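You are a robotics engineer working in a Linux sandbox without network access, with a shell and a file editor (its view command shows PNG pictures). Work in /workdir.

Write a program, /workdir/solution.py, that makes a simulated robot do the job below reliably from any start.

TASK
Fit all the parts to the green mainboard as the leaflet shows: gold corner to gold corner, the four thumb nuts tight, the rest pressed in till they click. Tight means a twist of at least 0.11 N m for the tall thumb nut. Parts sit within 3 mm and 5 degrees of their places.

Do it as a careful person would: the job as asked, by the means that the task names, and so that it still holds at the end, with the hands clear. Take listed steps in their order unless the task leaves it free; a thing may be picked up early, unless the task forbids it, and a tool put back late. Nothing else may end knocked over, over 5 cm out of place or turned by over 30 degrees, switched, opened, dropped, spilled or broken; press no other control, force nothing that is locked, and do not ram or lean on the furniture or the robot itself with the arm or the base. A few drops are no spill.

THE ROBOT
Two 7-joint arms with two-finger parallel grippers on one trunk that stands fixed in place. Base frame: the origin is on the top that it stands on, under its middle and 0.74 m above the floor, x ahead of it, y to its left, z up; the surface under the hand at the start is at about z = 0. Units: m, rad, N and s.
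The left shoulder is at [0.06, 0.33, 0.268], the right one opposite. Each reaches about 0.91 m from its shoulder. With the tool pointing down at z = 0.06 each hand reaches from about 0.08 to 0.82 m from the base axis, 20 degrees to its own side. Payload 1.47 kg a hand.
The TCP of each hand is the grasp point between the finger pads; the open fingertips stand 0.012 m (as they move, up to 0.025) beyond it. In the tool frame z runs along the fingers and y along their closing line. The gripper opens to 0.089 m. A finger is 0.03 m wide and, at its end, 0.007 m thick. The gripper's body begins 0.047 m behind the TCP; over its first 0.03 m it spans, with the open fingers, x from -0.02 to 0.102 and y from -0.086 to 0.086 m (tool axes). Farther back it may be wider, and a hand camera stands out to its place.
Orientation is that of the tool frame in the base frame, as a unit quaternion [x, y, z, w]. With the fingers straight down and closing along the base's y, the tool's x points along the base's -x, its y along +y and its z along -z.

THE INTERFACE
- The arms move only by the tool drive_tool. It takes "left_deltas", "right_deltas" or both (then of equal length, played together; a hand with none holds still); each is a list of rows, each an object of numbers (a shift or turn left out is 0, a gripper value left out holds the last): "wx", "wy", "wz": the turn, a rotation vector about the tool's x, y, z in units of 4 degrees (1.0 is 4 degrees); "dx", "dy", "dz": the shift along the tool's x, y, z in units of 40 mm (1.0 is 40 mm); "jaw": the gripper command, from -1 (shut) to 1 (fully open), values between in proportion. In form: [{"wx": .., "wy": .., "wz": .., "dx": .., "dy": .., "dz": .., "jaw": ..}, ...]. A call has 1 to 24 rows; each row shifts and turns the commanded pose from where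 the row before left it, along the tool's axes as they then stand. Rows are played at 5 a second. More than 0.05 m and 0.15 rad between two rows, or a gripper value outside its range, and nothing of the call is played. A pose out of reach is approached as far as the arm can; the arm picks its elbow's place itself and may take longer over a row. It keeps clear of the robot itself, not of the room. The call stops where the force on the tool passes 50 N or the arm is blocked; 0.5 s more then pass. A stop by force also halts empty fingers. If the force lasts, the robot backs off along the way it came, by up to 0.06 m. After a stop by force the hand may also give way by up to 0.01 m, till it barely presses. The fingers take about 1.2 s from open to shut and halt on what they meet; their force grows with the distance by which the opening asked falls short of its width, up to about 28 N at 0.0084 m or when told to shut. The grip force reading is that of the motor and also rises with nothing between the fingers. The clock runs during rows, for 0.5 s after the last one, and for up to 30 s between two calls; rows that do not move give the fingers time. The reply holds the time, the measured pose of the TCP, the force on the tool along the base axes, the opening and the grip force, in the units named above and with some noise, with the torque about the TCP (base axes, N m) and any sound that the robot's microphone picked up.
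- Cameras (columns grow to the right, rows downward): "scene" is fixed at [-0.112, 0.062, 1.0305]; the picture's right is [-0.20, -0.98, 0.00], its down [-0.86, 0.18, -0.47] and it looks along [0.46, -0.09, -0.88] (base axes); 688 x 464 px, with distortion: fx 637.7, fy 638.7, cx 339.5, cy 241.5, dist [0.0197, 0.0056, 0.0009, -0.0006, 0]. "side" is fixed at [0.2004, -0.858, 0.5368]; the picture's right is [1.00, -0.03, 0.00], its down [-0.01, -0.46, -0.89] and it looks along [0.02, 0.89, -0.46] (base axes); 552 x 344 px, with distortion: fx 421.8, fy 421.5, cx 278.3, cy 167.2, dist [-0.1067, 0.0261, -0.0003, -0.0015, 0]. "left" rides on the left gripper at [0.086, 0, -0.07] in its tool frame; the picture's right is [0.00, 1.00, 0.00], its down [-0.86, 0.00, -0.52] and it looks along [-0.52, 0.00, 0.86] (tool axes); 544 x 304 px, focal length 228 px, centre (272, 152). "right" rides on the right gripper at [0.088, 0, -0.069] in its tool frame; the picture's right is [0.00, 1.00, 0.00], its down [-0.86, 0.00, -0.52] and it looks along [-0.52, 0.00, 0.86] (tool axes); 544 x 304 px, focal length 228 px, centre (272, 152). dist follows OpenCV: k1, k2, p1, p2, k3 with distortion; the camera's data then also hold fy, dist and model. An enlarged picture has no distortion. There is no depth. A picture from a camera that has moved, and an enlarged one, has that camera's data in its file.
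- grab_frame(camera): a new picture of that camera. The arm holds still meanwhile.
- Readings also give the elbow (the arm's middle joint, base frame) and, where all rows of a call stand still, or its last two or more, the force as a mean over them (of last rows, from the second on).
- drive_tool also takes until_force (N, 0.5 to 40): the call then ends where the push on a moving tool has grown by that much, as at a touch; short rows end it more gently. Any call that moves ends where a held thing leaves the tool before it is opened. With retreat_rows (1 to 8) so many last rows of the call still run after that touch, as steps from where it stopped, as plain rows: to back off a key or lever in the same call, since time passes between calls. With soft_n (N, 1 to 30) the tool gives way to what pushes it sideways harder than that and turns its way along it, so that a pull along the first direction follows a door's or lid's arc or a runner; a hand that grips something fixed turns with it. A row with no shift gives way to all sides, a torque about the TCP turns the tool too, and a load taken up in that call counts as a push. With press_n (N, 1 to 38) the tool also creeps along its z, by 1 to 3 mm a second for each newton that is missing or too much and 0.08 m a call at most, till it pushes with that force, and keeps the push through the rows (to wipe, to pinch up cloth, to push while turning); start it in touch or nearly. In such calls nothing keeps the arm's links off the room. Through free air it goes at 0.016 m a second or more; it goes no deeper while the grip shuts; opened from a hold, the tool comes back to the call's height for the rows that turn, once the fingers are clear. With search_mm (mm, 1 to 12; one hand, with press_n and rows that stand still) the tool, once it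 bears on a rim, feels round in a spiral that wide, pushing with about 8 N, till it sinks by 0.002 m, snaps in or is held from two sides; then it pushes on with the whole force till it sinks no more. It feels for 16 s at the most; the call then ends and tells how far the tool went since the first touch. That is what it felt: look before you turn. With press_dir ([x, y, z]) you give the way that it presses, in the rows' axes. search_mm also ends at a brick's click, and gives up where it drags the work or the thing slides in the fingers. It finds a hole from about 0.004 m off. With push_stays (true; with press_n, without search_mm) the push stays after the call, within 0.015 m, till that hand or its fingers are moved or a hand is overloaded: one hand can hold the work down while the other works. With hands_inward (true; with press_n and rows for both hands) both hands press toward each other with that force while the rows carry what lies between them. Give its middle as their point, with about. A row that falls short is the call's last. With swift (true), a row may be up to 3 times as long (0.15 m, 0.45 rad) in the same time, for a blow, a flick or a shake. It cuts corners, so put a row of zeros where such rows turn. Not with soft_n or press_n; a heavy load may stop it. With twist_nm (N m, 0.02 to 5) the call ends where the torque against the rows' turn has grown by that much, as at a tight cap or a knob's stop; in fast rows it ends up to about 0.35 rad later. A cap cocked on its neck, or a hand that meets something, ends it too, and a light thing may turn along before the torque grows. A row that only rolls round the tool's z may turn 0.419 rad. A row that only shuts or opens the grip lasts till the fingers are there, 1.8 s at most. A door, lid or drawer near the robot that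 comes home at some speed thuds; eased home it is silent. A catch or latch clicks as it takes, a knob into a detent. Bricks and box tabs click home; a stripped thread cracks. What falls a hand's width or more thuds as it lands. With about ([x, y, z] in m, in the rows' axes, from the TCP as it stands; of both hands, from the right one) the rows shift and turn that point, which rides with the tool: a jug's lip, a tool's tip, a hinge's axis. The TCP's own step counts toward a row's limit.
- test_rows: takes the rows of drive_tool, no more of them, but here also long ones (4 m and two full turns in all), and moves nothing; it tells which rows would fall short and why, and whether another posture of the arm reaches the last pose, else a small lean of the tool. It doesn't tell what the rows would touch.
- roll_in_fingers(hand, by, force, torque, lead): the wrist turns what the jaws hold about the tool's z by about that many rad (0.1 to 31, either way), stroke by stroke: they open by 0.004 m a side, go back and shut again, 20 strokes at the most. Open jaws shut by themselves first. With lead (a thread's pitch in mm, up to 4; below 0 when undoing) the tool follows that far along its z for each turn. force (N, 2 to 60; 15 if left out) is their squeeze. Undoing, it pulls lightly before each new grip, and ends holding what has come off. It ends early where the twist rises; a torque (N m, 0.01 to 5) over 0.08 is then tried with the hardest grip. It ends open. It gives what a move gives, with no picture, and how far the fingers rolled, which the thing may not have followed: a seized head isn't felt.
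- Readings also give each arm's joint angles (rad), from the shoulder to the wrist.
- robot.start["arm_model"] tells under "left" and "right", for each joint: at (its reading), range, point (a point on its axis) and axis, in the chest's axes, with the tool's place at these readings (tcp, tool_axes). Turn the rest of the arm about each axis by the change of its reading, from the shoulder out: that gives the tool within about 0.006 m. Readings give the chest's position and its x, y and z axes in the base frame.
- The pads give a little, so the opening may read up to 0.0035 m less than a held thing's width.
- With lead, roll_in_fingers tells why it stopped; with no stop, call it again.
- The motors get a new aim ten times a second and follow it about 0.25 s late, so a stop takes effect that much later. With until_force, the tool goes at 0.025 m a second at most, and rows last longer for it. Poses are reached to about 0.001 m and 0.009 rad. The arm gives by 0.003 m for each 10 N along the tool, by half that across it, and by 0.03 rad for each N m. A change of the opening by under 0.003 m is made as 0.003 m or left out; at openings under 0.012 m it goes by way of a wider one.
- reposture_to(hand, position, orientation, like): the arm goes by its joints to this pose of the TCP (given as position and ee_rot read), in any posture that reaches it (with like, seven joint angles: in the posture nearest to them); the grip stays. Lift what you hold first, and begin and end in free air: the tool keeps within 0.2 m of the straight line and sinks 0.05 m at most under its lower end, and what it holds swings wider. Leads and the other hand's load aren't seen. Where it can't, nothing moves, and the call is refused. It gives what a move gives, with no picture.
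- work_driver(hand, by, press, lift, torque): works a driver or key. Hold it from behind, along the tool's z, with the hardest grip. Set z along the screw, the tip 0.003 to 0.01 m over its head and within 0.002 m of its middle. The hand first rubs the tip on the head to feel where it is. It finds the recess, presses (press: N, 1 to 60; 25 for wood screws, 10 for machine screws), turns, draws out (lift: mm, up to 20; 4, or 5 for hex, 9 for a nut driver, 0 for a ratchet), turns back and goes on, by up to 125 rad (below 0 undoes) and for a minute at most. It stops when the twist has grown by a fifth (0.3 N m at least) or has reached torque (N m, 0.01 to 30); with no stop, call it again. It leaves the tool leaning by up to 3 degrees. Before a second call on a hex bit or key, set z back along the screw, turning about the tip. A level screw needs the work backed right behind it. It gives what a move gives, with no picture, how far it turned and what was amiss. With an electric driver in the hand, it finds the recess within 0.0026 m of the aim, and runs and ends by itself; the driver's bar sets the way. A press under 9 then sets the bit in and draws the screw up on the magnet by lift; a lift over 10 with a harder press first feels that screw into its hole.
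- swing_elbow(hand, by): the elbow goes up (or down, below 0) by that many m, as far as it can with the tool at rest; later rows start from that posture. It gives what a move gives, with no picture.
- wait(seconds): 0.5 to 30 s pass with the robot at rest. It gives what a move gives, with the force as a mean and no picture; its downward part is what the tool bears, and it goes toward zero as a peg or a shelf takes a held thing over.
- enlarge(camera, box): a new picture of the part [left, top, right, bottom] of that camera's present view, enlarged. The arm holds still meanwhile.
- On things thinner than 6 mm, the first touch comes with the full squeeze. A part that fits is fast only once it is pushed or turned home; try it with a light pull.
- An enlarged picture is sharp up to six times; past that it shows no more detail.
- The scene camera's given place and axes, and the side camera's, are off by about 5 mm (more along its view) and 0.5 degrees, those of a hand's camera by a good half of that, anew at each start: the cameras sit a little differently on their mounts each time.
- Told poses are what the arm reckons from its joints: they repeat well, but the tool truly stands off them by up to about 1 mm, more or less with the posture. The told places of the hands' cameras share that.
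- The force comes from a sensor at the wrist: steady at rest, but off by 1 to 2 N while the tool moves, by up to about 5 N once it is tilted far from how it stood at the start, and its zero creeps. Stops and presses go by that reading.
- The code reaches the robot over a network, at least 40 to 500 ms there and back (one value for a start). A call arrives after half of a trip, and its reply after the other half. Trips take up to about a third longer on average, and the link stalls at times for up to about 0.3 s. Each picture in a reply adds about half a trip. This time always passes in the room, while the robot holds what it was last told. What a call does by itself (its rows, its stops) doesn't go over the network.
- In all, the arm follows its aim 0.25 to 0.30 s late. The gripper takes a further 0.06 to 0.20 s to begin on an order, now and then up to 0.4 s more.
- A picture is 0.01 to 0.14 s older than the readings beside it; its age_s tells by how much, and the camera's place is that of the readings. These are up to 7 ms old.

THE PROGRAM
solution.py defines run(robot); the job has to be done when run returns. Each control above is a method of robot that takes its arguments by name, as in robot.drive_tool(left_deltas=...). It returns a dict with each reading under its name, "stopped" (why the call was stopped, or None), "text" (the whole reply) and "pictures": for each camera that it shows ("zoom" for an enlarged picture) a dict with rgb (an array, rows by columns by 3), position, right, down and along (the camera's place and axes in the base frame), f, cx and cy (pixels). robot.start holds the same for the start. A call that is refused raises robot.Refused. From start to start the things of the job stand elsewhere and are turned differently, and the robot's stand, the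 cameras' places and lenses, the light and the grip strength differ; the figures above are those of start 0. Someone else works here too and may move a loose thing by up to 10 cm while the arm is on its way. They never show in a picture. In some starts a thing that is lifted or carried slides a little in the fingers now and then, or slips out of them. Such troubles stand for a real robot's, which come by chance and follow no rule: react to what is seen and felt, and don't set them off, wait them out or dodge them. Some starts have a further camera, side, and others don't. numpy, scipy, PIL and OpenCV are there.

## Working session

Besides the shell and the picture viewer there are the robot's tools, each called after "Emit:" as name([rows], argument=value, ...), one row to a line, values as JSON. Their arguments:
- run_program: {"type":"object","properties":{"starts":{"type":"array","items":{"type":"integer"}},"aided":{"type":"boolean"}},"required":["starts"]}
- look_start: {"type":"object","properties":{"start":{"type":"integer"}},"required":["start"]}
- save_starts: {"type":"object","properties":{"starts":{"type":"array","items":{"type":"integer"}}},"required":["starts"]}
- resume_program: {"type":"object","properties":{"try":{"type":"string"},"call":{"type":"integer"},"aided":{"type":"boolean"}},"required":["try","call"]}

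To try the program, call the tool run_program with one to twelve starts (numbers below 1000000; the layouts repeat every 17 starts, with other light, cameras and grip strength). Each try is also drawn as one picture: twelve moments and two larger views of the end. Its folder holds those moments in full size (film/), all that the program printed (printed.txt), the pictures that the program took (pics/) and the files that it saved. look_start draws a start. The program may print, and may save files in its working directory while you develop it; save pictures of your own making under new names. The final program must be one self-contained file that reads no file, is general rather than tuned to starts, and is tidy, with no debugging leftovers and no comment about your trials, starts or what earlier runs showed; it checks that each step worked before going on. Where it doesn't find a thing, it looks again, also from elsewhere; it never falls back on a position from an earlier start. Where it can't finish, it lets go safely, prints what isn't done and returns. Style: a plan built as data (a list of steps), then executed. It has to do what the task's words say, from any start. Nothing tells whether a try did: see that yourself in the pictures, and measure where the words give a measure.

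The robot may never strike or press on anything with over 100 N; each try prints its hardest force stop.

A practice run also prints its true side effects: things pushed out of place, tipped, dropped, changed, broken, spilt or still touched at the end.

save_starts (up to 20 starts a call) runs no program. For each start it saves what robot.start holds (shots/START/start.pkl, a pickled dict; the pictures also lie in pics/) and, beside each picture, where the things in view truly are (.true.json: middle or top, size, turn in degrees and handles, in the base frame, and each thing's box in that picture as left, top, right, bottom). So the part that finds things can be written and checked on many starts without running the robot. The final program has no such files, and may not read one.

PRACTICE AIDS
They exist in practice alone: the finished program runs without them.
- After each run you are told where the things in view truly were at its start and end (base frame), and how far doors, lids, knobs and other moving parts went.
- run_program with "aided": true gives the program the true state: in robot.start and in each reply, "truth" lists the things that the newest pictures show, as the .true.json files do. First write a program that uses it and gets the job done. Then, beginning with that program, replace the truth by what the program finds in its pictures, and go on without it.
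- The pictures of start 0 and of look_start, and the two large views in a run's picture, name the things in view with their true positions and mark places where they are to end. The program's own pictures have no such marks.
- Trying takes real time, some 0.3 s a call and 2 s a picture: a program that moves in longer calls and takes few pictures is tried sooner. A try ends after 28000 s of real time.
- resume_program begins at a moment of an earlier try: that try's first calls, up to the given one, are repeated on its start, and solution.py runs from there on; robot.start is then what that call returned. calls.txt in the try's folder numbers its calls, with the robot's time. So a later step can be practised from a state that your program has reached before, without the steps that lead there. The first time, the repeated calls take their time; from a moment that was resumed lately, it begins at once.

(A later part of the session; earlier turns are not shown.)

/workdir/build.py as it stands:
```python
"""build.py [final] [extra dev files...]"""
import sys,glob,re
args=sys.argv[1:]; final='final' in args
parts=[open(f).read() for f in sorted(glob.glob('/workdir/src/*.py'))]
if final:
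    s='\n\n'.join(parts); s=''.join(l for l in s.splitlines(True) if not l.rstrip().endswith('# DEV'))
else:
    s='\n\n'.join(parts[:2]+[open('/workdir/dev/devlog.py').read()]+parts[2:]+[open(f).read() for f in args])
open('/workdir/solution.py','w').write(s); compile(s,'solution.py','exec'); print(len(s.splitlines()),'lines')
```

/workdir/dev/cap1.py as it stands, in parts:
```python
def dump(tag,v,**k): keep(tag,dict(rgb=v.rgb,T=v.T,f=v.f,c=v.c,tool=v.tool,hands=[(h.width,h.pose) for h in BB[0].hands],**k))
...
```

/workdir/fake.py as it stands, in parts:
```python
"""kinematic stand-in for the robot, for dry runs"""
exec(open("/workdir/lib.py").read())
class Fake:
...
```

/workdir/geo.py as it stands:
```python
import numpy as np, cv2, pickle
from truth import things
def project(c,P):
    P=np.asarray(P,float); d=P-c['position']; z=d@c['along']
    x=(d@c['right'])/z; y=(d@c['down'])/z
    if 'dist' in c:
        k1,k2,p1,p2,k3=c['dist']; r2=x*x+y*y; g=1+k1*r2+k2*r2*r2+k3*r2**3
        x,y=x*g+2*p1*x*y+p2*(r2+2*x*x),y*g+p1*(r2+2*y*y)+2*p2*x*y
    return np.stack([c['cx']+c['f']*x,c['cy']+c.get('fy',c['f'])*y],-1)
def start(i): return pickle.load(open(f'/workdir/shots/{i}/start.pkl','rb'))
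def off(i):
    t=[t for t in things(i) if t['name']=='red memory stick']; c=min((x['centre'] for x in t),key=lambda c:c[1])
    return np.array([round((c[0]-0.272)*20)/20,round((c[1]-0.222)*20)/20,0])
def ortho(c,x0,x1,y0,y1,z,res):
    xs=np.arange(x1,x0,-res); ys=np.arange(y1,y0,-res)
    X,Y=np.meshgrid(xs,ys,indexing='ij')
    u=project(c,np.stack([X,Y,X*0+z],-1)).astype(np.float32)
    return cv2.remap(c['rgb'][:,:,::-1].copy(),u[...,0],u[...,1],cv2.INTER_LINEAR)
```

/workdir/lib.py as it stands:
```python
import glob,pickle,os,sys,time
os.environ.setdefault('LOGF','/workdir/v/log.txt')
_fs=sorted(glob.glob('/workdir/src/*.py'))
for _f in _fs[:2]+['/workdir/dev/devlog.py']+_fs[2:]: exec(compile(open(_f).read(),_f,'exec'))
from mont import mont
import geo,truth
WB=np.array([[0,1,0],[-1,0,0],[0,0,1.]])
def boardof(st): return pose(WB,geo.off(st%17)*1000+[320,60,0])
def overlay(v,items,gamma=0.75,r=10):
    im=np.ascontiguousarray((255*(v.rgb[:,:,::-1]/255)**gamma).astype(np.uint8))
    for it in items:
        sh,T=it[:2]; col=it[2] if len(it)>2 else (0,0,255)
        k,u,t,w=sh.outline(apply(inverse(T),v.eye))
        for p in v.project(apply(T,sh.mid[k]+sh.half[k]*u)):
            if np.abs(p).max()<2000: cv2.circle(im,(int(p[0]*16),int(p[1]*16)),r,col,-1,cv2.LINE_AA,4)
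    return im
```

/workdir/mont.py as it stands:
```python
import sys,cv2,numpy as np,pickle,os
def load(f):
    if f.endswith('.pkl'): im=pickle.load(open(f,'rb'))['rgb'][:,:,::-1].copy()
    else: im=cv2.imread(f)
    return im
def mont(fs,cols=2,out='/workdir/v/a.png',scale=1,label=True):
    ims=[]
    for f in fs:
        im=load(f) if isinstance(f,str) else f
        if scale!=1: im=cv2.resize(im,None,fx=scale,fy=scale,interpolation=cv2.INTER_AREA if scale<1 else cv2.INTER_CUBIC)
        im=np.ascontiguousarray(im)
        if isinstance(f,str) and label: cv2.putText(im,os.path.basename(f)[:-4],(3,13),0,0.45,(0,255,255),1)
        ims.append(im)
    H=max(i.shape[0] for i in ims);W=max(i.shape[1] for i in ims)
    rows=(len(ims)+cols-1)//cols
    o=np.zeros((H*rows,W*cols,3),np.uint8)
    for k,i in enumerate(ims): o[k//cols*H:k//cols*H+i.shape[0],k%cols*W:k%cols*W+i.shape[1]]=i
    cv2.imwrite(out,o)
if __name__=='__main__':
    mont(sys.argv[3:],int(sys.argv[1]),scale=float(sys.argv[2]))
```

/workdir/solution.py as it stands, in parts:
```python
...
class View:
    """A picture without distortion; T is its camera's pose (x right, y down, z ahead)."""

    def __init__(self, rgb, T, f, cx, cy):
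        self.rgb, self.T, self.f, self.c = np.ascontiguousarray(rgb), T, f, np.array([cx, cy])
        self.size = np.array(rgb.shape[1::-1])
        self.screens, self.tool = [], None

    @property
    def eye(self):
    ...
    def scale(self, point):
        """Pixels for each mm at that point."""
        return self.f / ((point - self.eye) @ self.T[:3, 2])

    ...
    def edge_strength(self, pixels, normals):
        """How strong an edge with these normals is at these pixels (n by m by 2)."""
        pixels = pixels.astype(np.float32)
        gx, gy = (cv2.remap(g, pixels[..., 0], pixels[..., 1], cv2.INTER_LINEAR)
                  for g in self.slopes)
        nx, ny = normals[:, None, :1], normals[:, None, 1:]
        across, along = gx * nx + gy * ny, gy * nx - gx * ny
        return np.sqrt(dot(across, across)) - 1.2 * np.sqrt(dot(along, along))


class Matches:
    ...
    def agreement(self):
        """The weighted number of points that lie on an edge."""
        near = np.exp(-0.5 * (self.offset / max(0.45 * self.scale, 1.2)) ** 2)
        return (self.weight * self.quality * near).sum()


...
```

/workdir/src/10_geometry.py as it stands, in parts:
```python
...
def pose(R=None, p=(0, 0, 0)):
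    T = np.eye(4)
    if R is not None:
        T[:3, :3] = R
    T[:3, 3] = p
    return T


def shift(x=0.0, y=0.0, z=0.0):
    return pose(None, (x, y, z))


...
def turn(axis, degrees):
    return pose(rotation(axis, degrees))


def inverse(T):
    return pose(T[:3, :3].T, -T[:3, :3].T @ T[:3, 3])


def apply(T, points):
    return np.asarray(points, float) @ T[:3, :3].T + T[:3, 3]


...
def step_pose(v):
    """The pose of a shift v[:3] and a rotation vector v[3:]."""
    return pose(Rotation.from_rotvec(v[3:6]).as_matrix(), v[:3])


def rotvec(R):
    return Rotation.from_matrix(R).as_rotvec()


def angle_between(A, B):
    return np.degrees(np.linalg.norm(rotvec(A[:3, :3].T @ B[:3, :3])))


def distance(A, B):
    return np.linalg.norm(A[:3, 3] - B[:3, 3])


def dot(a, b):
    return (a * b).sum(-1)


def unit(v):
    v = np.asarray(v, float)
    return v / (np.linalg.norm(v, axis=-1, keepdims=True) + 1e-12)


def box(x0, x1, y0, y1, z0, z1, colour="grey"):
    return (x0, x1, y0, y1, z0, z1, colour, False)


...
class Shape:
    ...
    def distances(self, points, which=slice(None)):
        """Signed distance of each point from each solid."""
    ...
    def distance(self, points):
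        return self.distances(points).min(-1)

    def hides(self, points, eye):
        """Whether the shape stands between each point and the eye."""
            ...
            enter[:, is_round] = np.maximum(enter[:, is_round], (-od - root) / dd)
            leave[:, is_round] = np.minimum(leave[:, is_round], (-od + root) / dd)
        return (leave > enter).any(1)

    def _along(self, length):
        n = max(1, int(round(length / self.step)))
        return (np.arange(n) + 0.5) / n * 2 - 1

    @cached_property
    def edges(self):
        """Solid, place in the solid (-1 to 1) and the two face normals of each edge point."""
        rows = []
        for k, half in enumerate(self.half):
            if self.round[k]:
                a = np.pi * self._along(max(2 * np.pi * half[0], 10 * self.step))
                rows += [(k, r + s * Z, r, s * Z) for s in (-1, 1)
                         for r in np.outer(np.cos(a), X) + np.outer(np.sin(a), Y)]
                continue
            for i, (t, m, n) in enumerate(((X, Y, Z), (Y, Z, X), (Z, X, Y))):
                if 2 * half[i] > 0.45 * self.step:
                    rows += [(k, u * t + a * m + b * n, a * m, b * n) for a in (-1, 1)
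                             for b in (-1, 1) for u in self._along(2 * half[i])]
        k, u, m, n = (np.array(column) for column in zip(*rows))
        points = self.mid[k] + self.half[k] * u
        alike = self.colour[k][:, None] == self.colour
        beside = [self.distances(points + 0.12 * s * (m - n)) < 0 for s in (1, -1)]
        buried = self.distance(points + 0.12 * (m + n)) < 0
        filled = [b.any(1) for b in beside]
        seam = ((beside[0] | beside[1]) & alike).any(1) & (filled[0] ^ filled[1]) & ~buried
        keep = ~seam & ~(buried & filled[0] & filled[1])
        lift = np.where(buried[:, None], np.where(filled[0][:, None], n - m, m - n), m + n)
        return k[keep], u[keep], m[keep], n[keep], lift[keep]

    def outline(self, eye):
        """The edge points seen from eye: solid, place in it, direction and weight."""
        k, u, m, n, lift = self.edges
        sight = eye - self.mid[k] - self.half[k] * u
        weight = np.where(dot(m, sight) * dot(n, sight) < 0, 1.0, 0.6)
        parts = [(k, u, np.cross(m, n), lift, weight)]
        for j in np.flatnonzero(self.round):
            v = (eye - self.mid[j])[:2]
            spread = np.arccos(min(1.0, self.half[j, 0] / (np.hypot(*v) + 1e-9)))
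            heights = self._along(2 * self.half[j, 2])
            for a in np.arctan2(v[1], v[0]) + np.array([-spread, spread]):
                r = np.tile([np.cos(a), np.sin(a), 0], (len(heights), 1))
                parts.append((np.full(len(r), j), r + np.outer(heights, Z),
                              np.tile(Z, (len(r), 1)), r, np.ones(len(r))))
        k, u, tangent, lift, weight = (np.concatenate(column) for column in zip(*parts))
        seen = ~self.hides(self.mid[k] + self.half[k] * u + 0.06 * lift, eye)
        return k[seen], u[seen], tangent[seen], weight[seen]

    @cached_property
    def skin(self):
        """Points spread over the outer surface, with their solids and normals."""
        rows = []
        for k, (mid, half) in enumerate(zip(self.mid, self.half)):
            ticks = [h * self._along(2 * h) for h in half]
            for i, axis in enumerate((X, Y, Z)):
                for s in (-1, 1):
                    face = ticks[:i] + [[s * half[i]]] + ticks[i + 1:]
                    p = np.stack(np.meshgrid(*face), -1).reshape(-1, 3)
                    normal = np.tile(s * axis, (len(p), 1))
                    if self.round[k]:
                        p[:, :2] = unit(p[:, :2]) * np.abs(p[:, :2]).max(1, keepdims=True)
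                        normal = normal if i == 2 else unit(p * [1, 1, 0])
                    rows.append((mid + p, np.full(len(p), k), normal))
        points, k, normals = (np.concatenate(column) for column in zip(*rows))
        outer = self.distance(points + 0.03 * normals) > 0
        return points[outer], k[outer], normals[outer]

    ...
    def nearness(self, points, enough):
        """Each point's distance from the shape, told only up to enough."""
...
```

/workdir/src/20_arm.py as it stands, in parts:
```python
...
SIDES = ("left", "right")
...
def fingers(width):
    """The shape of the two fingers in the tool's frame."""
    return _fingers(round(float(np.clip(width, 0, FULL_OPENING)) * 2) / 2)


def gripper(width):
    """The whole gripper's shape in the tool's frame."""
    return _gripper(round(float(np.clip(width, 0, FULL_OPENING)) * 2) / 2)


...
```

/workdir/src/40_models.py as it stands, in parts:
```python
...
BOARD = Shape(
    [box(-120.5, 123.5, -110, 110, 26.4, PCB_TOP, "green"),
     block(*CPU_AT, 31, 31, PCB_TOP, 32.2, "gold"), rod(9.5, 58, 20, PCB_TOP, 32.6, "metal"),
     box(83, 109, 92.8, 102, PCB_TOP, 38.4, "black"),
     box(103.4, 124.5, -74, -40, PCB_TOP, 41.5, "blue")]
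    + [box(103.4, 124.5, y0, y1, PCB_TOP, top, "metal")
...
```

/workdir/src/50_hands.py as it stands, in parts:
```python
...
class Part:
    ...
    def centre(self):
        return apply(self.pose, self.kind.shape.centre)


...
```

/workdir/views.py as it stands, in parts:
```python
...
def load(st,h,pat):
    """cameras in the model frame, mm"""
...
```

```bash
cd /workdir; ls runs/011_start17; grep -c SETBACK runs/01[12]*/log.txt | tr '\n' ' '; python3 mont.py 3 0.66 runs/011_start23/00[1-8]*.pkl runs/011_start23/009*.pkl runs/011_start23/01[0-5]*.pkl
```

```text
001_first.pkl
002_whole.pkl
003_tile.pkl
004_tile.pkl
005_tile.pkl
006_tile.pkl
007_tile.pkl
008_tile.pkl
009_cal_left.pkl
010_cal_left.pkl
011_cal_left.pkl
012_cal_left.pkl
013_cal_left.pkl
014_cal_right.pkl
015_cal_right.pkl
016_cal_right.pkl
017_cal_right.pkl
018_cal_right.pkl
calls.txt
film
film.png
log.txt
pics
printed.txt
solution.py
runs/011_start17/log.txt:0 runs/011_start18/log.txt:0 runs/011_start19/log.txt:0 runs/011_start20/log.txt:0 runs/011_start21/log.txt:0 runs/011_start22/log.txt:0 runs/011_start23/log.txt:0 runs/011_start24/log.txt:0 runs/011_start25/log.txt:0 runs/012_start26/log.txt:0 runs/012_start27/log.txt:0 runs/012_start28/log.txt:0 runs/012_start29/log.txt:0 runs/012_start30/log.txt:0 runs/012_start31/log.txt:0 runs/012_start32/log.txt:0 runs/012_start33/log.txt:0 
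```

View /workdir/v/a.png

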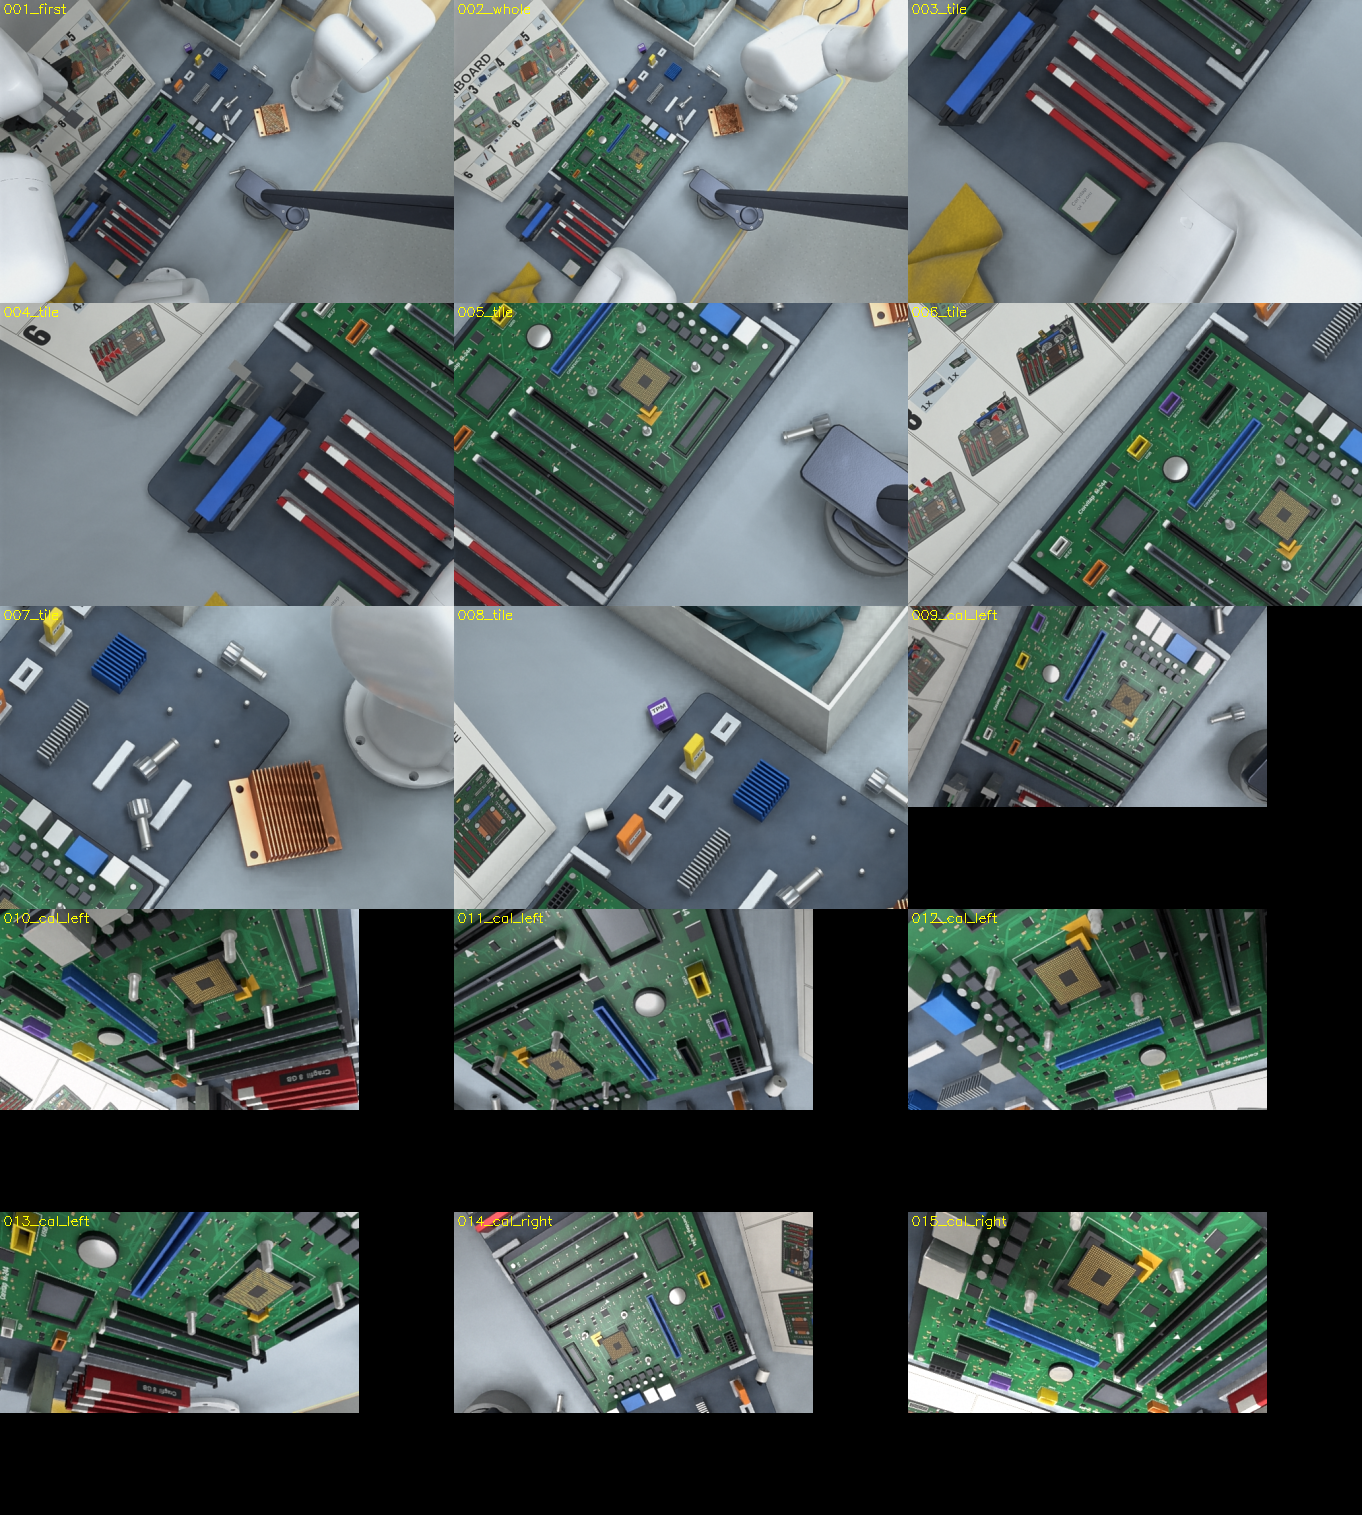

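```bash
cd /workdir; cat > src/30_vision.py <<'E'
# ---------------------------------------------------------------------------
# Pictures, and fitting solid models to them
# ---------------------------------------------------------------------------

# For each colour: its hue and the tolerance on that, then its range of saturation and of brightness.
COLOURS = {
    "red": (355, 16, 0.50, 1.1, 0.10, 1.1), "orange": (22, 9, 0.55, 1.1, 0.20, 1.1),
    "copper": (20, 16, 0.22, 1.1, 0.08, 1.1), "gold": (38, 14, 0.30, 1.1, 0.15, 1.1),
    "yellow": (50, 9, 0.50, 1.1, 0.20, 1.1), "green": (135, 35, 0.30, 1.1, 0.06, 1.1),
    "blue": (218, 16, 0.55, 1.1, 0.06, 1.1), "purple": (268, 20, 0.35, 1.1, 0.12, 1.1),
    "white": (0, 360, -0.1, 0.22, 0.40, 1.1), "metal": (0, 360, -0.1, 0.24, 0.16, 1.1),
    "black": (0, 360, -0.1, 1.1, -0.1, 0.24), "mat": (0, 360, -0.1, 0.50, 0.12, 0.55)}


def likeness(hsv, colour):
    """How well each pixel agrees with the named colour, from 0 to 1."""
    hue, tolerance, dull, vivid, dark, bright = COLOURS[colour]
    h, s, v = np.moveaxis(hsv, -1, 0)
    margins = ((tolerance - np.abs((h - hue + 180) % 360 - 180)) / 8, (s - dull) / 0.12,
               (vivid - s) / 0.12, (v - dark) / 0.1, (bright - v) / 0.1)
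    return np.clip(0.5 + np.minimum.reduce(margins), 0, 1)


def slopes(rgb, blur):
    """The colour gradients of a picture, scaled so that its grain stays under about 1."""
    tone = cv2.GaussianBlur((rgb.astype(np.float32) / 255) ** 0.75, (0, 0), blur)
    gx, gy = cv2.Sobel(tone, -1, 1, 0), cv2.Sobel(tone, -1, 0, 1)
    size = np.sqrt(dot(gx[::3, ::3], gx[::3, ::3]) + dot(gy[::3, ::3], gy[::3, ::3]))
    grain = 2.2 * np.percentile(np.r_[size[size > 0], 0], 30) + 0.012
    return gx / grain, gy / grain


def sample(image, pixels):
    pixels = pixels.astype(np.float32)
    return cv2.remap(image, pixels[..., 0], pixels[..., 1], cv2.INTER_LINEAR)


class View:
    """A picture without distortion; T is its camera's pose (x right, y down, z ahead)."""

    def __init__(self, rgb, T, f, cx, cy):
        self.rgb, self.T, self.f, self.c = np.ascontiguousarray(rgb), T, f, np.array([cx, cy])
        self.size = np.array(rgb.shape[1::-1])
        self.screens, self.tool = [], None

    @property
    def eye(self):
        return self.T[:3, 3]

    @cached_property
    def slopes(self):
        return slopes(self.rgb, 1.1)

    @cached_property
    def hsv(self):
        return cv2.cvtColor(cv2.GaussianBlur(self.rgb.astype(np.float32) / 255, (0, 0), 1.0),
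                            cv2.COLOR_RGB2HSV)

    def project(self, points):
        q = (points - self.eye) @ self.T[:3, :3]
        return self.c + self.f * q[..., :2] / np.maximum(q[..., 2:], 1.0)

    def cast(self, points, z):
        """Where the lines of sight through the points meet the level z."""
        rays = points - self.eye
        return self.eye + rays * ((z - self.eye[2]) / rays[..., 2:])

    def scale(self, point):
        """Pixels for each mm at that point."""
        return self.f / max((point - self.eye) @ self.T[:3, 2], 1.0)

    def shows(self, points, others=()):
        """Whether each point is in the picture, and not behind a gripper or one of the others."""
        uv = self.project(points)
        seen = ((uv > 3) & (uv < self.size - 4)).all(-1)
        lifted = points + 1.5 * unit(self.eye - points)
        for shape, T in (*self.screens, *others):
            back = inverse(T)
            seen[seen] = ~shape.hides(apply(back, lifted[seen]), apply(back, self.eye))
        return seen

    def edge_strength(self, pixels, normals):
        """How strong an edge with these normals is at these pixels (n by m by 2)."""
        gx, gy = (sample(g, pixels) for g in self.slopes)
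        nx, ny = normals[:, None, :1], normals[:, None, 1:]
        across, along = gx * nx + gy * ny, gy * nx - gx * ny
        return np.sqrt(dot(across, across)) - 1.2 * np.sqrt(dot(along, along))


class Matches:
    """For each visible edge point of a posed shape, the picture's best edge within reach."""

    def __init__(self, view, shape, T, reach, others=(), most=260):
        local, tangent, weight = shape.outline(apply(inverse(T), view.eye), most)
        points = apply(T, local)
        uv = view.project(points)
        along = view.project(points + tangent @ T[:3, :3].T) - uv
        self.scale = view.scale(apply(T, shape.centre))
        weight = weight * np.minimum(np.linalg.norm(along, axis=1) / self.scale, 1)
        keep = view.shows(points, others) & (weight > 0.1)
        self.whole = weight.sum() + 1e-9
        self.local, self.weight = local[keep], weight[keep]
        self.offset, self.quality, self.planes = np.zeros(0), np.zeros(0), np.zeros((0, 3))
        if keep.any():
            self._search(view, uv[keep], unit(along[keep]), max(reach * self.scale, 1.5))

    def _search(self, view, uv, along, sigma):
        normal = along[:, ::-1] * [-1, 1]
        stride = max(1.0, sigma / 6)
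        n = int(np.ceil(2.2 * sigma / stride))
        steps = np.arange(-n, n + 1) * stride
        line = uv[:, None] + steps[:, None] * normal[:, None]
        g = sum(view.edge_strength(line + s * along[:, None], normal) for s in (-1.5, 1.5)) / 2
        inner = g[:, 1:-1]
        peak = (inner >= g[:, :-2]) & (inner > g[:, 2:]) & (inner > 0.7)
        merit = peak * np.sqrt(np.clip(inner, 0, 30)) * np.exp(-0.5 * (steps[1:-1] / sigma) ** 2)
        rows, best = np.arange(len(g)), merit.argmax(1) + 1
        a, b, c = g[rows, best - 1], g[rows, best], g[rows, best + 1]
        self.offset = steps[best] + stride * np.clip(
            0.5 * (a - c) / np.minimum(a - 2 * b + c, -1e-6), -0.5, 0.5)
        self.quality = peak[rows, best - 1] * np.clip((b - 0.4) / 2.0, 0, 1)
        self.planes = unit(np.c_[view.f * normal, dot(view.c - uv, normal) - self.offset]) @ view.T[:3, :3].T

    def agreement(self):
        """The weighted number of points that lie on an edge."""
        near = np.exp(-0.5 * (self.offset / max(0.45 * self.scale, 1.1)) ** 2)
        return (self.weight * self.quality * near).sum()


def fit(shape, T, views, spread, reaches=(2.0, 1.2, 0.7, 0.4), others=(), pivot=None, most=260):
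    """Move the shape from T till its edges lie on those of the pictures.

    Spread is how far it is likely to be off, in mm and degrees, along the pivot's axes.
    """
    pivot = pose(None, apply(T, shape.centre)) if pivot is None else pivot
    from_pivot, axes = inverse(pivot) @ T, pivot[:3, :3]
    stiffness = 1 / (np.asarray(spread) * np.repeat([1, np.pi / 180], 3)) ** 2
    v = np.zeros(6)
    for reach in reaches:
        found = [(view, Matches(view, shape, T, reach, others, most)) for view in views]
        for _ in range(3):
            H, g = np.diag(stiffness), stiffness * v
            for view, m in found:
                points = apply(T, m.local)
                miss = dot(points - view.eye, m.planes)
                J = np.c_[m.planes @ axes, np.cross(points - apply(pivot, v[:3]), m.planes) @ axes]
                noise = max(0.2, 0.5 / m.scale)
                w = 40 * m.weight * m.quality / m.whole / (noise ** 2 + 4 * (miss * noise / reach) ** 2)
                H, g = H + (J.T * w) @ J, g + (J.T * w) @ miss
            v -= np.linalg.solve(H, g)
            T = pivot @ step_pose(v) @ from_pivot
    return T


def judge(shape, T, views, others=()):
    """How well the pictures bear out the shape at T: by edges, by colours, and the share seen."""
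    edges, colours, seen = np.zeros(2), np.zeros(2), 0.0
    for view in views:
        m = Matches(view, shape, T, 0.5, others)
        edges += m.agreement(), m.weight.sum()
        seen += m.weight.sum() / m.whole / len(views)
        points, names, weight = shape.patches(apply(inverse(T), view.eye), 150)
        points = apply(T, points)
        weight = weight * view.shows(points, others)
        hsv = view.hsv[tuple(np.clip(view.project(points), 0, view.size - 1).round().astype(int).T[::-1])]
        for name in set(names) & set(COLOURS):
            colours += (weight * likeness(hsv, name))[names == name].sum(), weight[names == name].sum()
    return edges[0] / (edges[1] + 1), colours[0] / (colours[1] + 1), seen


class Chart:
    """A picture redrawn on a level square, for trying a shape at all its cells at once."""

    def __init__(self, view, centre, half, pitch, known=()):
        self.view, self.centre, self.pitch = view, np.asarray(centre, float), pitch
        self.middle = int(half / pitch)
        ticks = (np.arange(2 * self.middle + 1) - self.middle) * pitch
        uv = view.project(self.centre + np.stack([*np.meshgrid(ticks, ticks), 0 * np.outer(ticks, ticks)], -1))
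        rgb = sample(cv2.GaussianBlur(view.rgb, (0, 0), 0.4 * pitch * view.scale(self.centre) + 0.1), uv)
        self.open = ((uv > 1) & (uv < view.size - 2)).all(-1).astype(np.uint8)
        self.open = cv2.erode(self.open, np.ones((5, 5), np.uint8))
        for outline in known:
            cv2.fillConvexPoly(self.open, cv2.convexHull(self.cells(outline) + self.middle), 0)
        self.hsv = cv2.cvtColor(rgb.astype(np.float32) / 255, cv2.COLOR_RGB2HSV)
        gx, gy = slopes(rgb, 0.6)
        xx, xy, yy = dot(gx, gx), dot(gx, gy), dot(gy, gy)
        angle = np.arctan2(2 * xy, xx - yy) / 2
        size = np.sqrt(xx + yy)
        strength = np.clip((size - 1) / 4, 0, 1) * (size > 0.8 * cv2.dilate(size, np.ones((3, 3)))) * self.open
        self.layers = {}
        for k in range(8):
            along = (strength * np.maximum(np.cos(2 * angle - k * np.pi / 4), 0) ** 2).astype(np.float32)
            wide = cv2.dilate(along, np.ones((3, 3)))
            self.layers[k] = (0.3 * along + 0.7 * wide - 0.5 * cv2.blur(wide, (11, 11))).astype(np.float32)

    def cells(self, points):
        flat = self.view.cast(points, self.centre[2]) - self.centre
        return np.round(np.clip(flat[:, :2] / self.pitch, -9999, 9999)).astype(np.int32)

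    def layer(self, key):
        if key not in self.layers:
            self.layers[key] = (np.where(self.open, likeness(self.hsv, key), 0.2) - 0.5).astype(np.float32)
        return self.layers[key]

    def total(self, cells, keys, weights):
        """For each cell, the weighted sum of the keyed layers at these offsets from it."""
        n = len(self.open)
        result = np.zeros((n, n), np.float32)
        for (x, y), key, w in zip(cells.tolist(), keys.tolist(), (weights / (weights.sum() + 1e-9)).tolist()):
            if max(abs(x), abs(y)) < n:
                to = result[max(-y, 0):n - max(y, 0), max(-x, 0):n - max(x, 0)]
                cv2.scaleAdd(self.layer(key)[max(y, 0):n + min(y, 0), max(x, 0):n + min(x, 0)], w, to, to)
        return result

    def search(self, shape, poses, each=1, detail=70):
        """Slide each of the poses over the level; the scores and poses of its best places."""
        found = []
        for T in poses:
            eye = apply(inverse(T), self.view.eye)
            local, tangent, weight = shape.outline(eye, detail)
            a, b = (self.view.cast(apply(T, p), self.centre[2]) for p in (local, local + tangent))
            across = np.round(np.arctan2((b - a)[:, 0], (a - b)[:, 1]) * 8 / np.pi).astype(int) % 8
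            weight = weight * np.minimum(np.linalg.norm(b - a, axis=1), 1)
            score = self.total(self.cells(a), across, weight)
            points, names, weight = shape.patches(eye, detail // 2)
            told = np.isin(names, list(COLOURS))
            score += 0.5 * self.total(self.cells(apply(T, points[told])), names[told], weight[told])
            depth = (apply(T, shape.centre) - self.view.eye)[2] / (self.centre - self.view.eye)[2]
            for _ in range(each):
                _, best, _, cell = cv2.minMaxLoc(score)
                found.append((best, shift(*(np.array(cell) - self.middle) * self.pitch * depth) @ T))
                cv2.circle(score, cell, int(0.4 * shape.radius / self.pitch), -1, -1)
        return sorted(found, key=lambda item: -item[0])
E
python3 - <<'E'
s=open('/workdir/src/10_geometry.py').read()
a=s.index('    @cached_property\n    def edges'); b=s.index('    @cached_property\n    def skin')
s=s[:a]+'''    @cached_property
    def edges(self):
        """Points on the edges, in random order, with both face normals and a way out."""
        rows = []
        for k, half in enumerate(self.half):
            if self.round[k]:
                a = np.pi * self._along(max(2 * np.pi * half[0], 10 * self.step))
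                rows += [(k, r + s * Z, r, s * Z) for s in (-1, 1)
                         for r in np.outer(np.cos(a), X) + np.outer(np.sin(a), Y)]
                continue
            for i, (t, m, n) in enumerate(((X, Y, Z), (Y, Z, X), (Z, X, Y))):
                if 2 * half[i] > 0.45 * self.step:
                    rows += [(k, u * t + a * m + b * n, a * m, b * n) for a in (-1, 1)
                             for b in (-1, 1) for u in self._along(2 * half[i])]
        k, u, m, n = (np.array(column) for column in zip(*rows))
        points = self.mid[k] + self.half[k] * u
        alike = self.colour[k][:, None] == self.colour
        beside = [self.distances(points + 0.12 * s * (m - n)) < 0 for s in (1, -1)]
        buried = self.distance(points + 0.12 * (m + n)) < 0
        filled = [b.any(1) for b in beside]
        seam = ((beside[0] | beside[1]) & alike).any(1) & (filled[0] ^ filled[1]) & ~buried
        keep = shuffled(np.flatnonzero(~seam & ~(buried & filled[0] & filled[1])))
        out = np.where(buried[:, None], np.where(filled[0][:, None], n - m, m - n), m + n)
        return points[keep], m[keep], n[keep], out[keep]

    def outline(self, eye, most):
        """Up to about that many edge points seen from eye, with their directions and weights."""
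        points, m, n, out = (column[:3 * most] for column in self.edges)
        sides = dot(m, eye - points), dot(n, eye - points)
        weight = np.where(sides[0] * sides[1] < 0, 1.0, 0.6)
        columns = [(points, np.cross(m, n), out, weight)]
        for j in np.flatnonzero(self.round & (self.half[:, 2] > 0.3)):
            v = (eye - self.mid[j])[:2]
            spread = np.arccos(min(1.0, self.half[j, 0] / (np.hypot(*v) + 1e-9)))
            heights = self._along(2 * self.half[j, 2] * len(points) / len(self.edges[0]))
            for a in np.arctan2(v[1], v[0]) + np.array([-spread, spread]):
                r = np.tile([np.cos(a), np.sin(a), 0], (len(heights), 1))
                columns.append((self.mid[j] + self.half[j] * (r + np.outer(heights, Z)),
                                np.tile(Z, (len(r), 1)), r, np.ones(len(r))))
        points, tangent, out, weight = (np.concatenate(column) for column in zip(*columns))
        seen = np.flatnonzero(~self.hides(points + 0.06 * out, eye))
        seen = seen[np.linspace(0, len(seen) - 1, min(most, len(seen))).astype(int)]
        return points[seen], tangent[seen], weight[seen]

    def patches(self, eye, most):
        """Up to that many surface points seen from eye, with their colours and weights."""
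        points, k, normals = (column[:4 * most] for column in self.skin)
        facing = dot(normals, unit(eye - points))
        seen = np.flatnonzero(facing > 0.15)
        seen = seen[~self.hides(points[seen] + 0.05 * normals[seen], eye)][:most]
        return points[seen], self.colour[k[seen]], facing[seen]

'''+s[b:]
s=s.replace('''        outer = self.distance(points + 0.03 * normals) > 0
''','''        outer = shuffled(np.flatnonzero(self.nearness(points + 0.03 * normals, 1) > 0))
''').replace("Points spread over the outer surface, with","Points on the outer surface, in random order, with")
s=s.replace('''def box(x0''','''def shuffled(values):
    return np.random.default_rng(0).permutation(values)


def box(x0''')
open('/workdir/src/10_geometry.py','w').write(s)
s=open('/workdir/lib.py').read()
s=s.replace("k,u,t,w=sh.outline(apply(inverse(T),v.eye))","pp,t,w=sh.outline(apply(inverse(T),v.eye),it[3] if len(it)>3 else 500)").replace("sh.mid[k]+sh.half[k]*u","pp")
s+='''
def ldv(f):
    d=pickle.load(open(f,'rb')); v=View(d['rgb'],d['T'],d['f'],*d['c']); v.tool=d['tool']; v.d=d; v.name=os.path.basename(f)[:-4]
    v.screens=[(fingers(w) if v.tool is not None and distance(P,v.tool)<1 else gripper(w),P) for w,P in d['hands']]
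    return v
def data(st,pat,run='01[12]'): return [ldv(f) for f in sorted(glob.glob(f'/workdir/runs/{run}_start{st}/*_{pat}.pkl'))]
'''
open('/workdir/lib.py','w').write(s)
E
cat > t_board.py <<'E'
exec(open('lib.py').read())
ims=[]
for st in range(17,34):
    v=data(st,'whole')[0]; B=v.d['B']; t=time.time()
    ch=Chart(v,(330,0,28),520,3.0)
    res=ch.search(BOARD,[shift(330,0,0)@turn(Z,a) for a in range(0,360,4)],detail=200)
    T=res[0][1]; t1=time.time()-t
    T=fit(BOARD,T,[v],(10,10,1,.1,.1,3),(4,3,2,1.5),most=600)
    D=inverse(B)@T
    alt=[s for s,P in res if angle_between(P,T)>15][0]
    print(st,f'{res[0][0]:.2f} {alt:.2f}',D[:3,3],np.degrees(rotvec(D[:3,:3])),np.array(judge(BOARD,T,[v])),f'{t1:.1f} {time.time()-t:.1f}')
E
python3 t_board.py
```

```text
17 0.48 0.21 [-5.35 -0.58  0.11] [-0.    0.   -0.01] [0.65 0.77 1.  ] 1.4 1.5
18 0.33 0.14 [10.3  -3.91 -0.25] [-0.   -0.   -0.67] [0.59 0.58 0.99] 1.2 1.3
19 0.34 0.13 [ 1.39  1.   -0.16] [-0.   -0.    0.72] [0.65 0.52 0.99] 1.2 1.2
20 0.46 0.21 [-11.97  -1.44   0.04] [-0.   0.  -0.1] [0.65 0.79 1.  ] 1.1 1.2
21 0.49 0.22 [-1.56  6.82  0.16] [0.   0.   0.17] [0.69 0.69 1.  ] 1.1 1.2
22 0.39 0.19 [ 7.34 -3.81 -0.2 ] [-0.01 -0.    0.11] [0.62 0.75 1.  ] 1.2 1.3
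23 0.45 0.22 [-0.65 -0.84 -0.07] [-0.01 -0.    0.1 ] [0.67 0.74 1.  ] 1.2 1.3
24 0.48 0.20 [-0.48 -1.92  0.39] [0.   0.   0.35] [0.65 0.77 1.  ] 1.2 1.3
25 0.46 0.22 [ -3.81 -15.14  -0.07] [ 0.    0.   -0.37] [0.68 0.76 1.  ] 1.2 1.3
26 0.49 0.21 [ 4.71 -2.69 -0.09] [ 0.   -0.   -0.27] [0.67 0.77 1.  ] 1.2 1.3
27 0.50 0.23 [-5.46  1.56 -0.14] [-0.    0.    0.15] [0.67 0.75 1.  ] 1.2 1.3
28 0.48 0.23 [-5.56  1.56  0.16] [0.   0.01 0.14] [0.68 0.79 1.  ] 1.1 1.2
29 0.44 0.21 [-1.46 -1.28  0.13] [-0.    0.    0.16] [0.65 0.76 1.  ] 1.1 1.2
30 0.44 0.20 [ 1.67  3.84 -0.06] [0.   0.   0.11] [0.6  0.77 1.  ] 1.1 1.2
31 0.49 0.21 [-3.05  1.87  0.24] [ 0.01 -0.    0.54] [0.62 0.8  1.  ] 1.0 1.1
32 0.47 0.23 [-4.67  7.57  0.36] [0.   0.   0.28] [0.6 0.7 1. ] 1.0 1.0
33 0.44 0.21 [ 2.51 -6.34  0.06] [0.  0.  0.3] [0.56 0.76 1.  ] 1.0 1.1
```

```bash
cd /workdir; cat > t_cal.py <<'E'
exec(open('lib.py').read())
def board_in(view,B,point):
    ch=Chart(view,point,130 if view.scale(point)<1.6 else 100,1.5)
    c=apply(B,BOARD.centre)
    res=ch.search(BOARD,[B],detail=500)
    T=res[0][1]
    T=fit(BOARD,T,[view],(4,4,4,.6,.6,.6),(2,1.2,.8,.5,.3),pivot=pose(None,point),most=900)
    return T,res[0][0]
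def solve(obs,B0):
    def un(x): return [step_pose(x[9*i:9*i+6]) for i in (0,1)],[x[9*i+6:9*i+9] for i in (0,1)],B0@step_pose([x[18],x[19],0,0,0,x[20]])
    def f(x):
        E,b,B=un(x); r=[]
        for i,v,T,p in obs:
            D=shift(*b[i])@v.T@E[i]@inverse(v.T)@T@inverse(B)
            r.append(np.r_[(apply(D,p)-p)/0.35,rotvec(D[:3,:3])/0.002])
        return np.concatenate(r+[x[:18]/np.tile([3,3,3,.008,.008,.008,.6,.6,.6],2)])
    s=least_squares(f,np.zeros(21),loss='soft_l1',x_scale='jac'); return un(s.x),s.fun[:-18].reshape(-1,6)
CAL={}
for st in range(17,34):
    obs=[]; t=time.time(); js=[]
    for i,h in enumerate(SIDES):
        for v in data(st,'cal_'+h):
            B=v.d['hands'] and data(st,'whole')[0].d['B']
            ray=v.T[:3,:3]@np.r_[(v.size/2-v.c)/v.f,1]; p=v.cast(v.eye+ray,30)
            T,sc=board_in(v,shift(5,-6,0)@B,p); obs.append((i,v,T,p)); js.append(judge(BOARD,T,[v])[0])
    (E,b,Bf),r=solve(obs,B); D=inverse(B)@Bf; CAL[st]=(E,b,Bf)
    print(st,'j',np.min(js).round(2),'B',D[:2,3],np.degrees(rotvec(D[:3,:3]))[2].round(2),'bias',b[0],b[1],'E',E[0][:3,3].round(1),np.degrees(rotvec(E[0][:3,:3])),'res',np.sqrt((r**2).mean(0))*[.35,.35,.35,.115,.115,.115],f'{time.time()-t:.0f}s')
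pickle.dump(CAL,open('cal.pkl','wb'))
E
python3 t_cal.py
```

```text
17 j 0.36 B [2.09 0.9 ] 0.04 bias [-0.54 -1.02  0.1 ] [ 0.54  1.06 -1.09] E [-1.  -1.3 -0.1] [-0.01  0.11  0.23] res [1.49 0.66 1.06 0.13 0.14 0.08] 1s
18 j 0.44 B [ 1.16 -0.22] 0.16 bias [0.03 0.39 0.32] [-0.03 -0.37  0.91] E [0.7 1.  2.5] [-0.18  0.17 -0.06] res [0.21 0.44 0.65 0.12 0.16 0.11] 1s
19 j 0.52 B [ 2.15 -0.39] 0.13 bias [-0.15 -0.65  0.22] [0.14 0.66 0.56] E [ 0.2 -0.5  2.5] [-0.11  0.03 -0.03] res [0.34 0.23 0.28 0.11 0.17 0.05] 2s
20 j 0.51 B [1.91 0.43] 0.19 bias [-0.45 -0.18  0.74] [ 0.44  0.18 -0.13] E [-2.3  2.1  3.3] [-0.05 -0.26 -0.15] res [0.29 0.19 0.38 0.14 0.08 0.07] 2s
21 j 0.48 B [ 1.8  -0.58] -0.0 bias [0.42 0.44 0.76] [-0.4  -0.45 -0.6 ] E [-2.  -2.6  0.2] [-0.14 -0.   -0.02] res [0.28 0.31 0.66 0.08 0.11 0.08] 2s
22 j 0.47 B [ 1.72 -0.82] 0.09 bias [-0.08  0.39 -0.47] [ 0.07 -0.38 -0.14] E [ 1.6 -1.8 -0.4] [-0.25  0.08 -0.05] res [0.26 0.2  0.26 0.1  0.12 0.07] 2s
23 j 0.54 B [ 0.75 -1.  ] -0.03 bias [-0.07  0.86 -0.18] [ 0.07 -0.85  0.01] E [ 0.2 -1.8 -1.5] [0.03 0.05 0.05] res [0.23 0.36 0.31 0.1  0.07 0.06] 2s
24 j 0.42 B [2.19 0.3 ] -0.04 bias [-0.33  0.34  0.04] [ 0.34 -0.35  0.24] E [-1.4  0.1  2.3] [-0.35 -0.4  -0.05] res [0.16 0.22 0.48 0.18 0.1  0.08] 2s
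25 j 0.55 B [ 1.15 -0.5 ] 0.16 bias [-0.61  0.68 -0.26] [ 0.62 -0.68 -0.34] E [ 0.9 -0.5 -0.1] [-0.29 -0.01  0.  ] res [0.2  0.12 0.23 0.08 0.13 0.04] 2s
26 j 0.56 B [ 0.38 -0.45] -0.0 bias [0.25 0.01 0.35] [-0.25 -0.02 -0.15] E [1.8 1.5 4.3] [-0.15 -0.01 -0.09] res [0.23 0.17 0.32 0.12 0.13 0.06] 2s
27 j 0.52 B [ 1.6  -0.58] 0.02 bias [-0.15  0.32  0.6 ] [ 0.15 -0.32  1.77] E [-4.2 -0.6 -0.5] [-0.1  -0.09 -0.05] res [0.14 0.18 0.73 0.08 0.09 0.03] 2s
28 j 0.54 B [2.23 0.44] 0.05 bias [-0.24  0.23  0.02] [ 0.25 -0.23  0.99] E [6.1 0.1 3.7] [-0.2   0.09  0.15] res [0.14 0.12 0.4  0.13 0.14 0.07] 2s
29 j 0.57 B [0.06 0.36] 0.12 bias [-0.13 -0.58  0.24] [0.13 0.57 0.31] E [ 3.  -2.6 -3.6] [-0.13  0.24  0.06] res [0.19 0.09 0.29 0.08 0.14 0.06] 2s
30 j 0.32 B [ 1.39 -0.91] 0.27 bias [-0.04  0.56  0.57] [ 0.05 -0.57 -0.03] E [-0.3  0.3  5. ] [-0.19  0.12 -0.26] res [0.18 0.57 1.92 0.07 0.19 0.06] 2s
31 j 0.49 B [2.7  1.31] -0.03 bias [-0.77  0.64 -0.85] [ 0.79 -0.63  0.81] E [2.1 2.7 1.2] [-0.22  0.09  0.09] res [0.29 0.4  0.42 0.2  0.1  0.07] 2s
32 j 0.49 B [-0.19 -0.93] 0.19 bias [0.17 0.36 0.41] [-0.16 -0.38  0.41] E [-1.6 -0.1  3.2] [-0.21  0.02 -0.15] res [0.48 0.19 0.68 0.08 0.17 0.08] 2s
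33 j 0.47 B [1.43 0.04] -0.18 bias [-0.29 -0.31 -0.52] [0.28 0.28 0.59] E [ 0.7 -1.7  5. ] [-0.08  0.1   0.24] res [0.23 1.47 1.54 0.32 0.09 0.09] 2s
```

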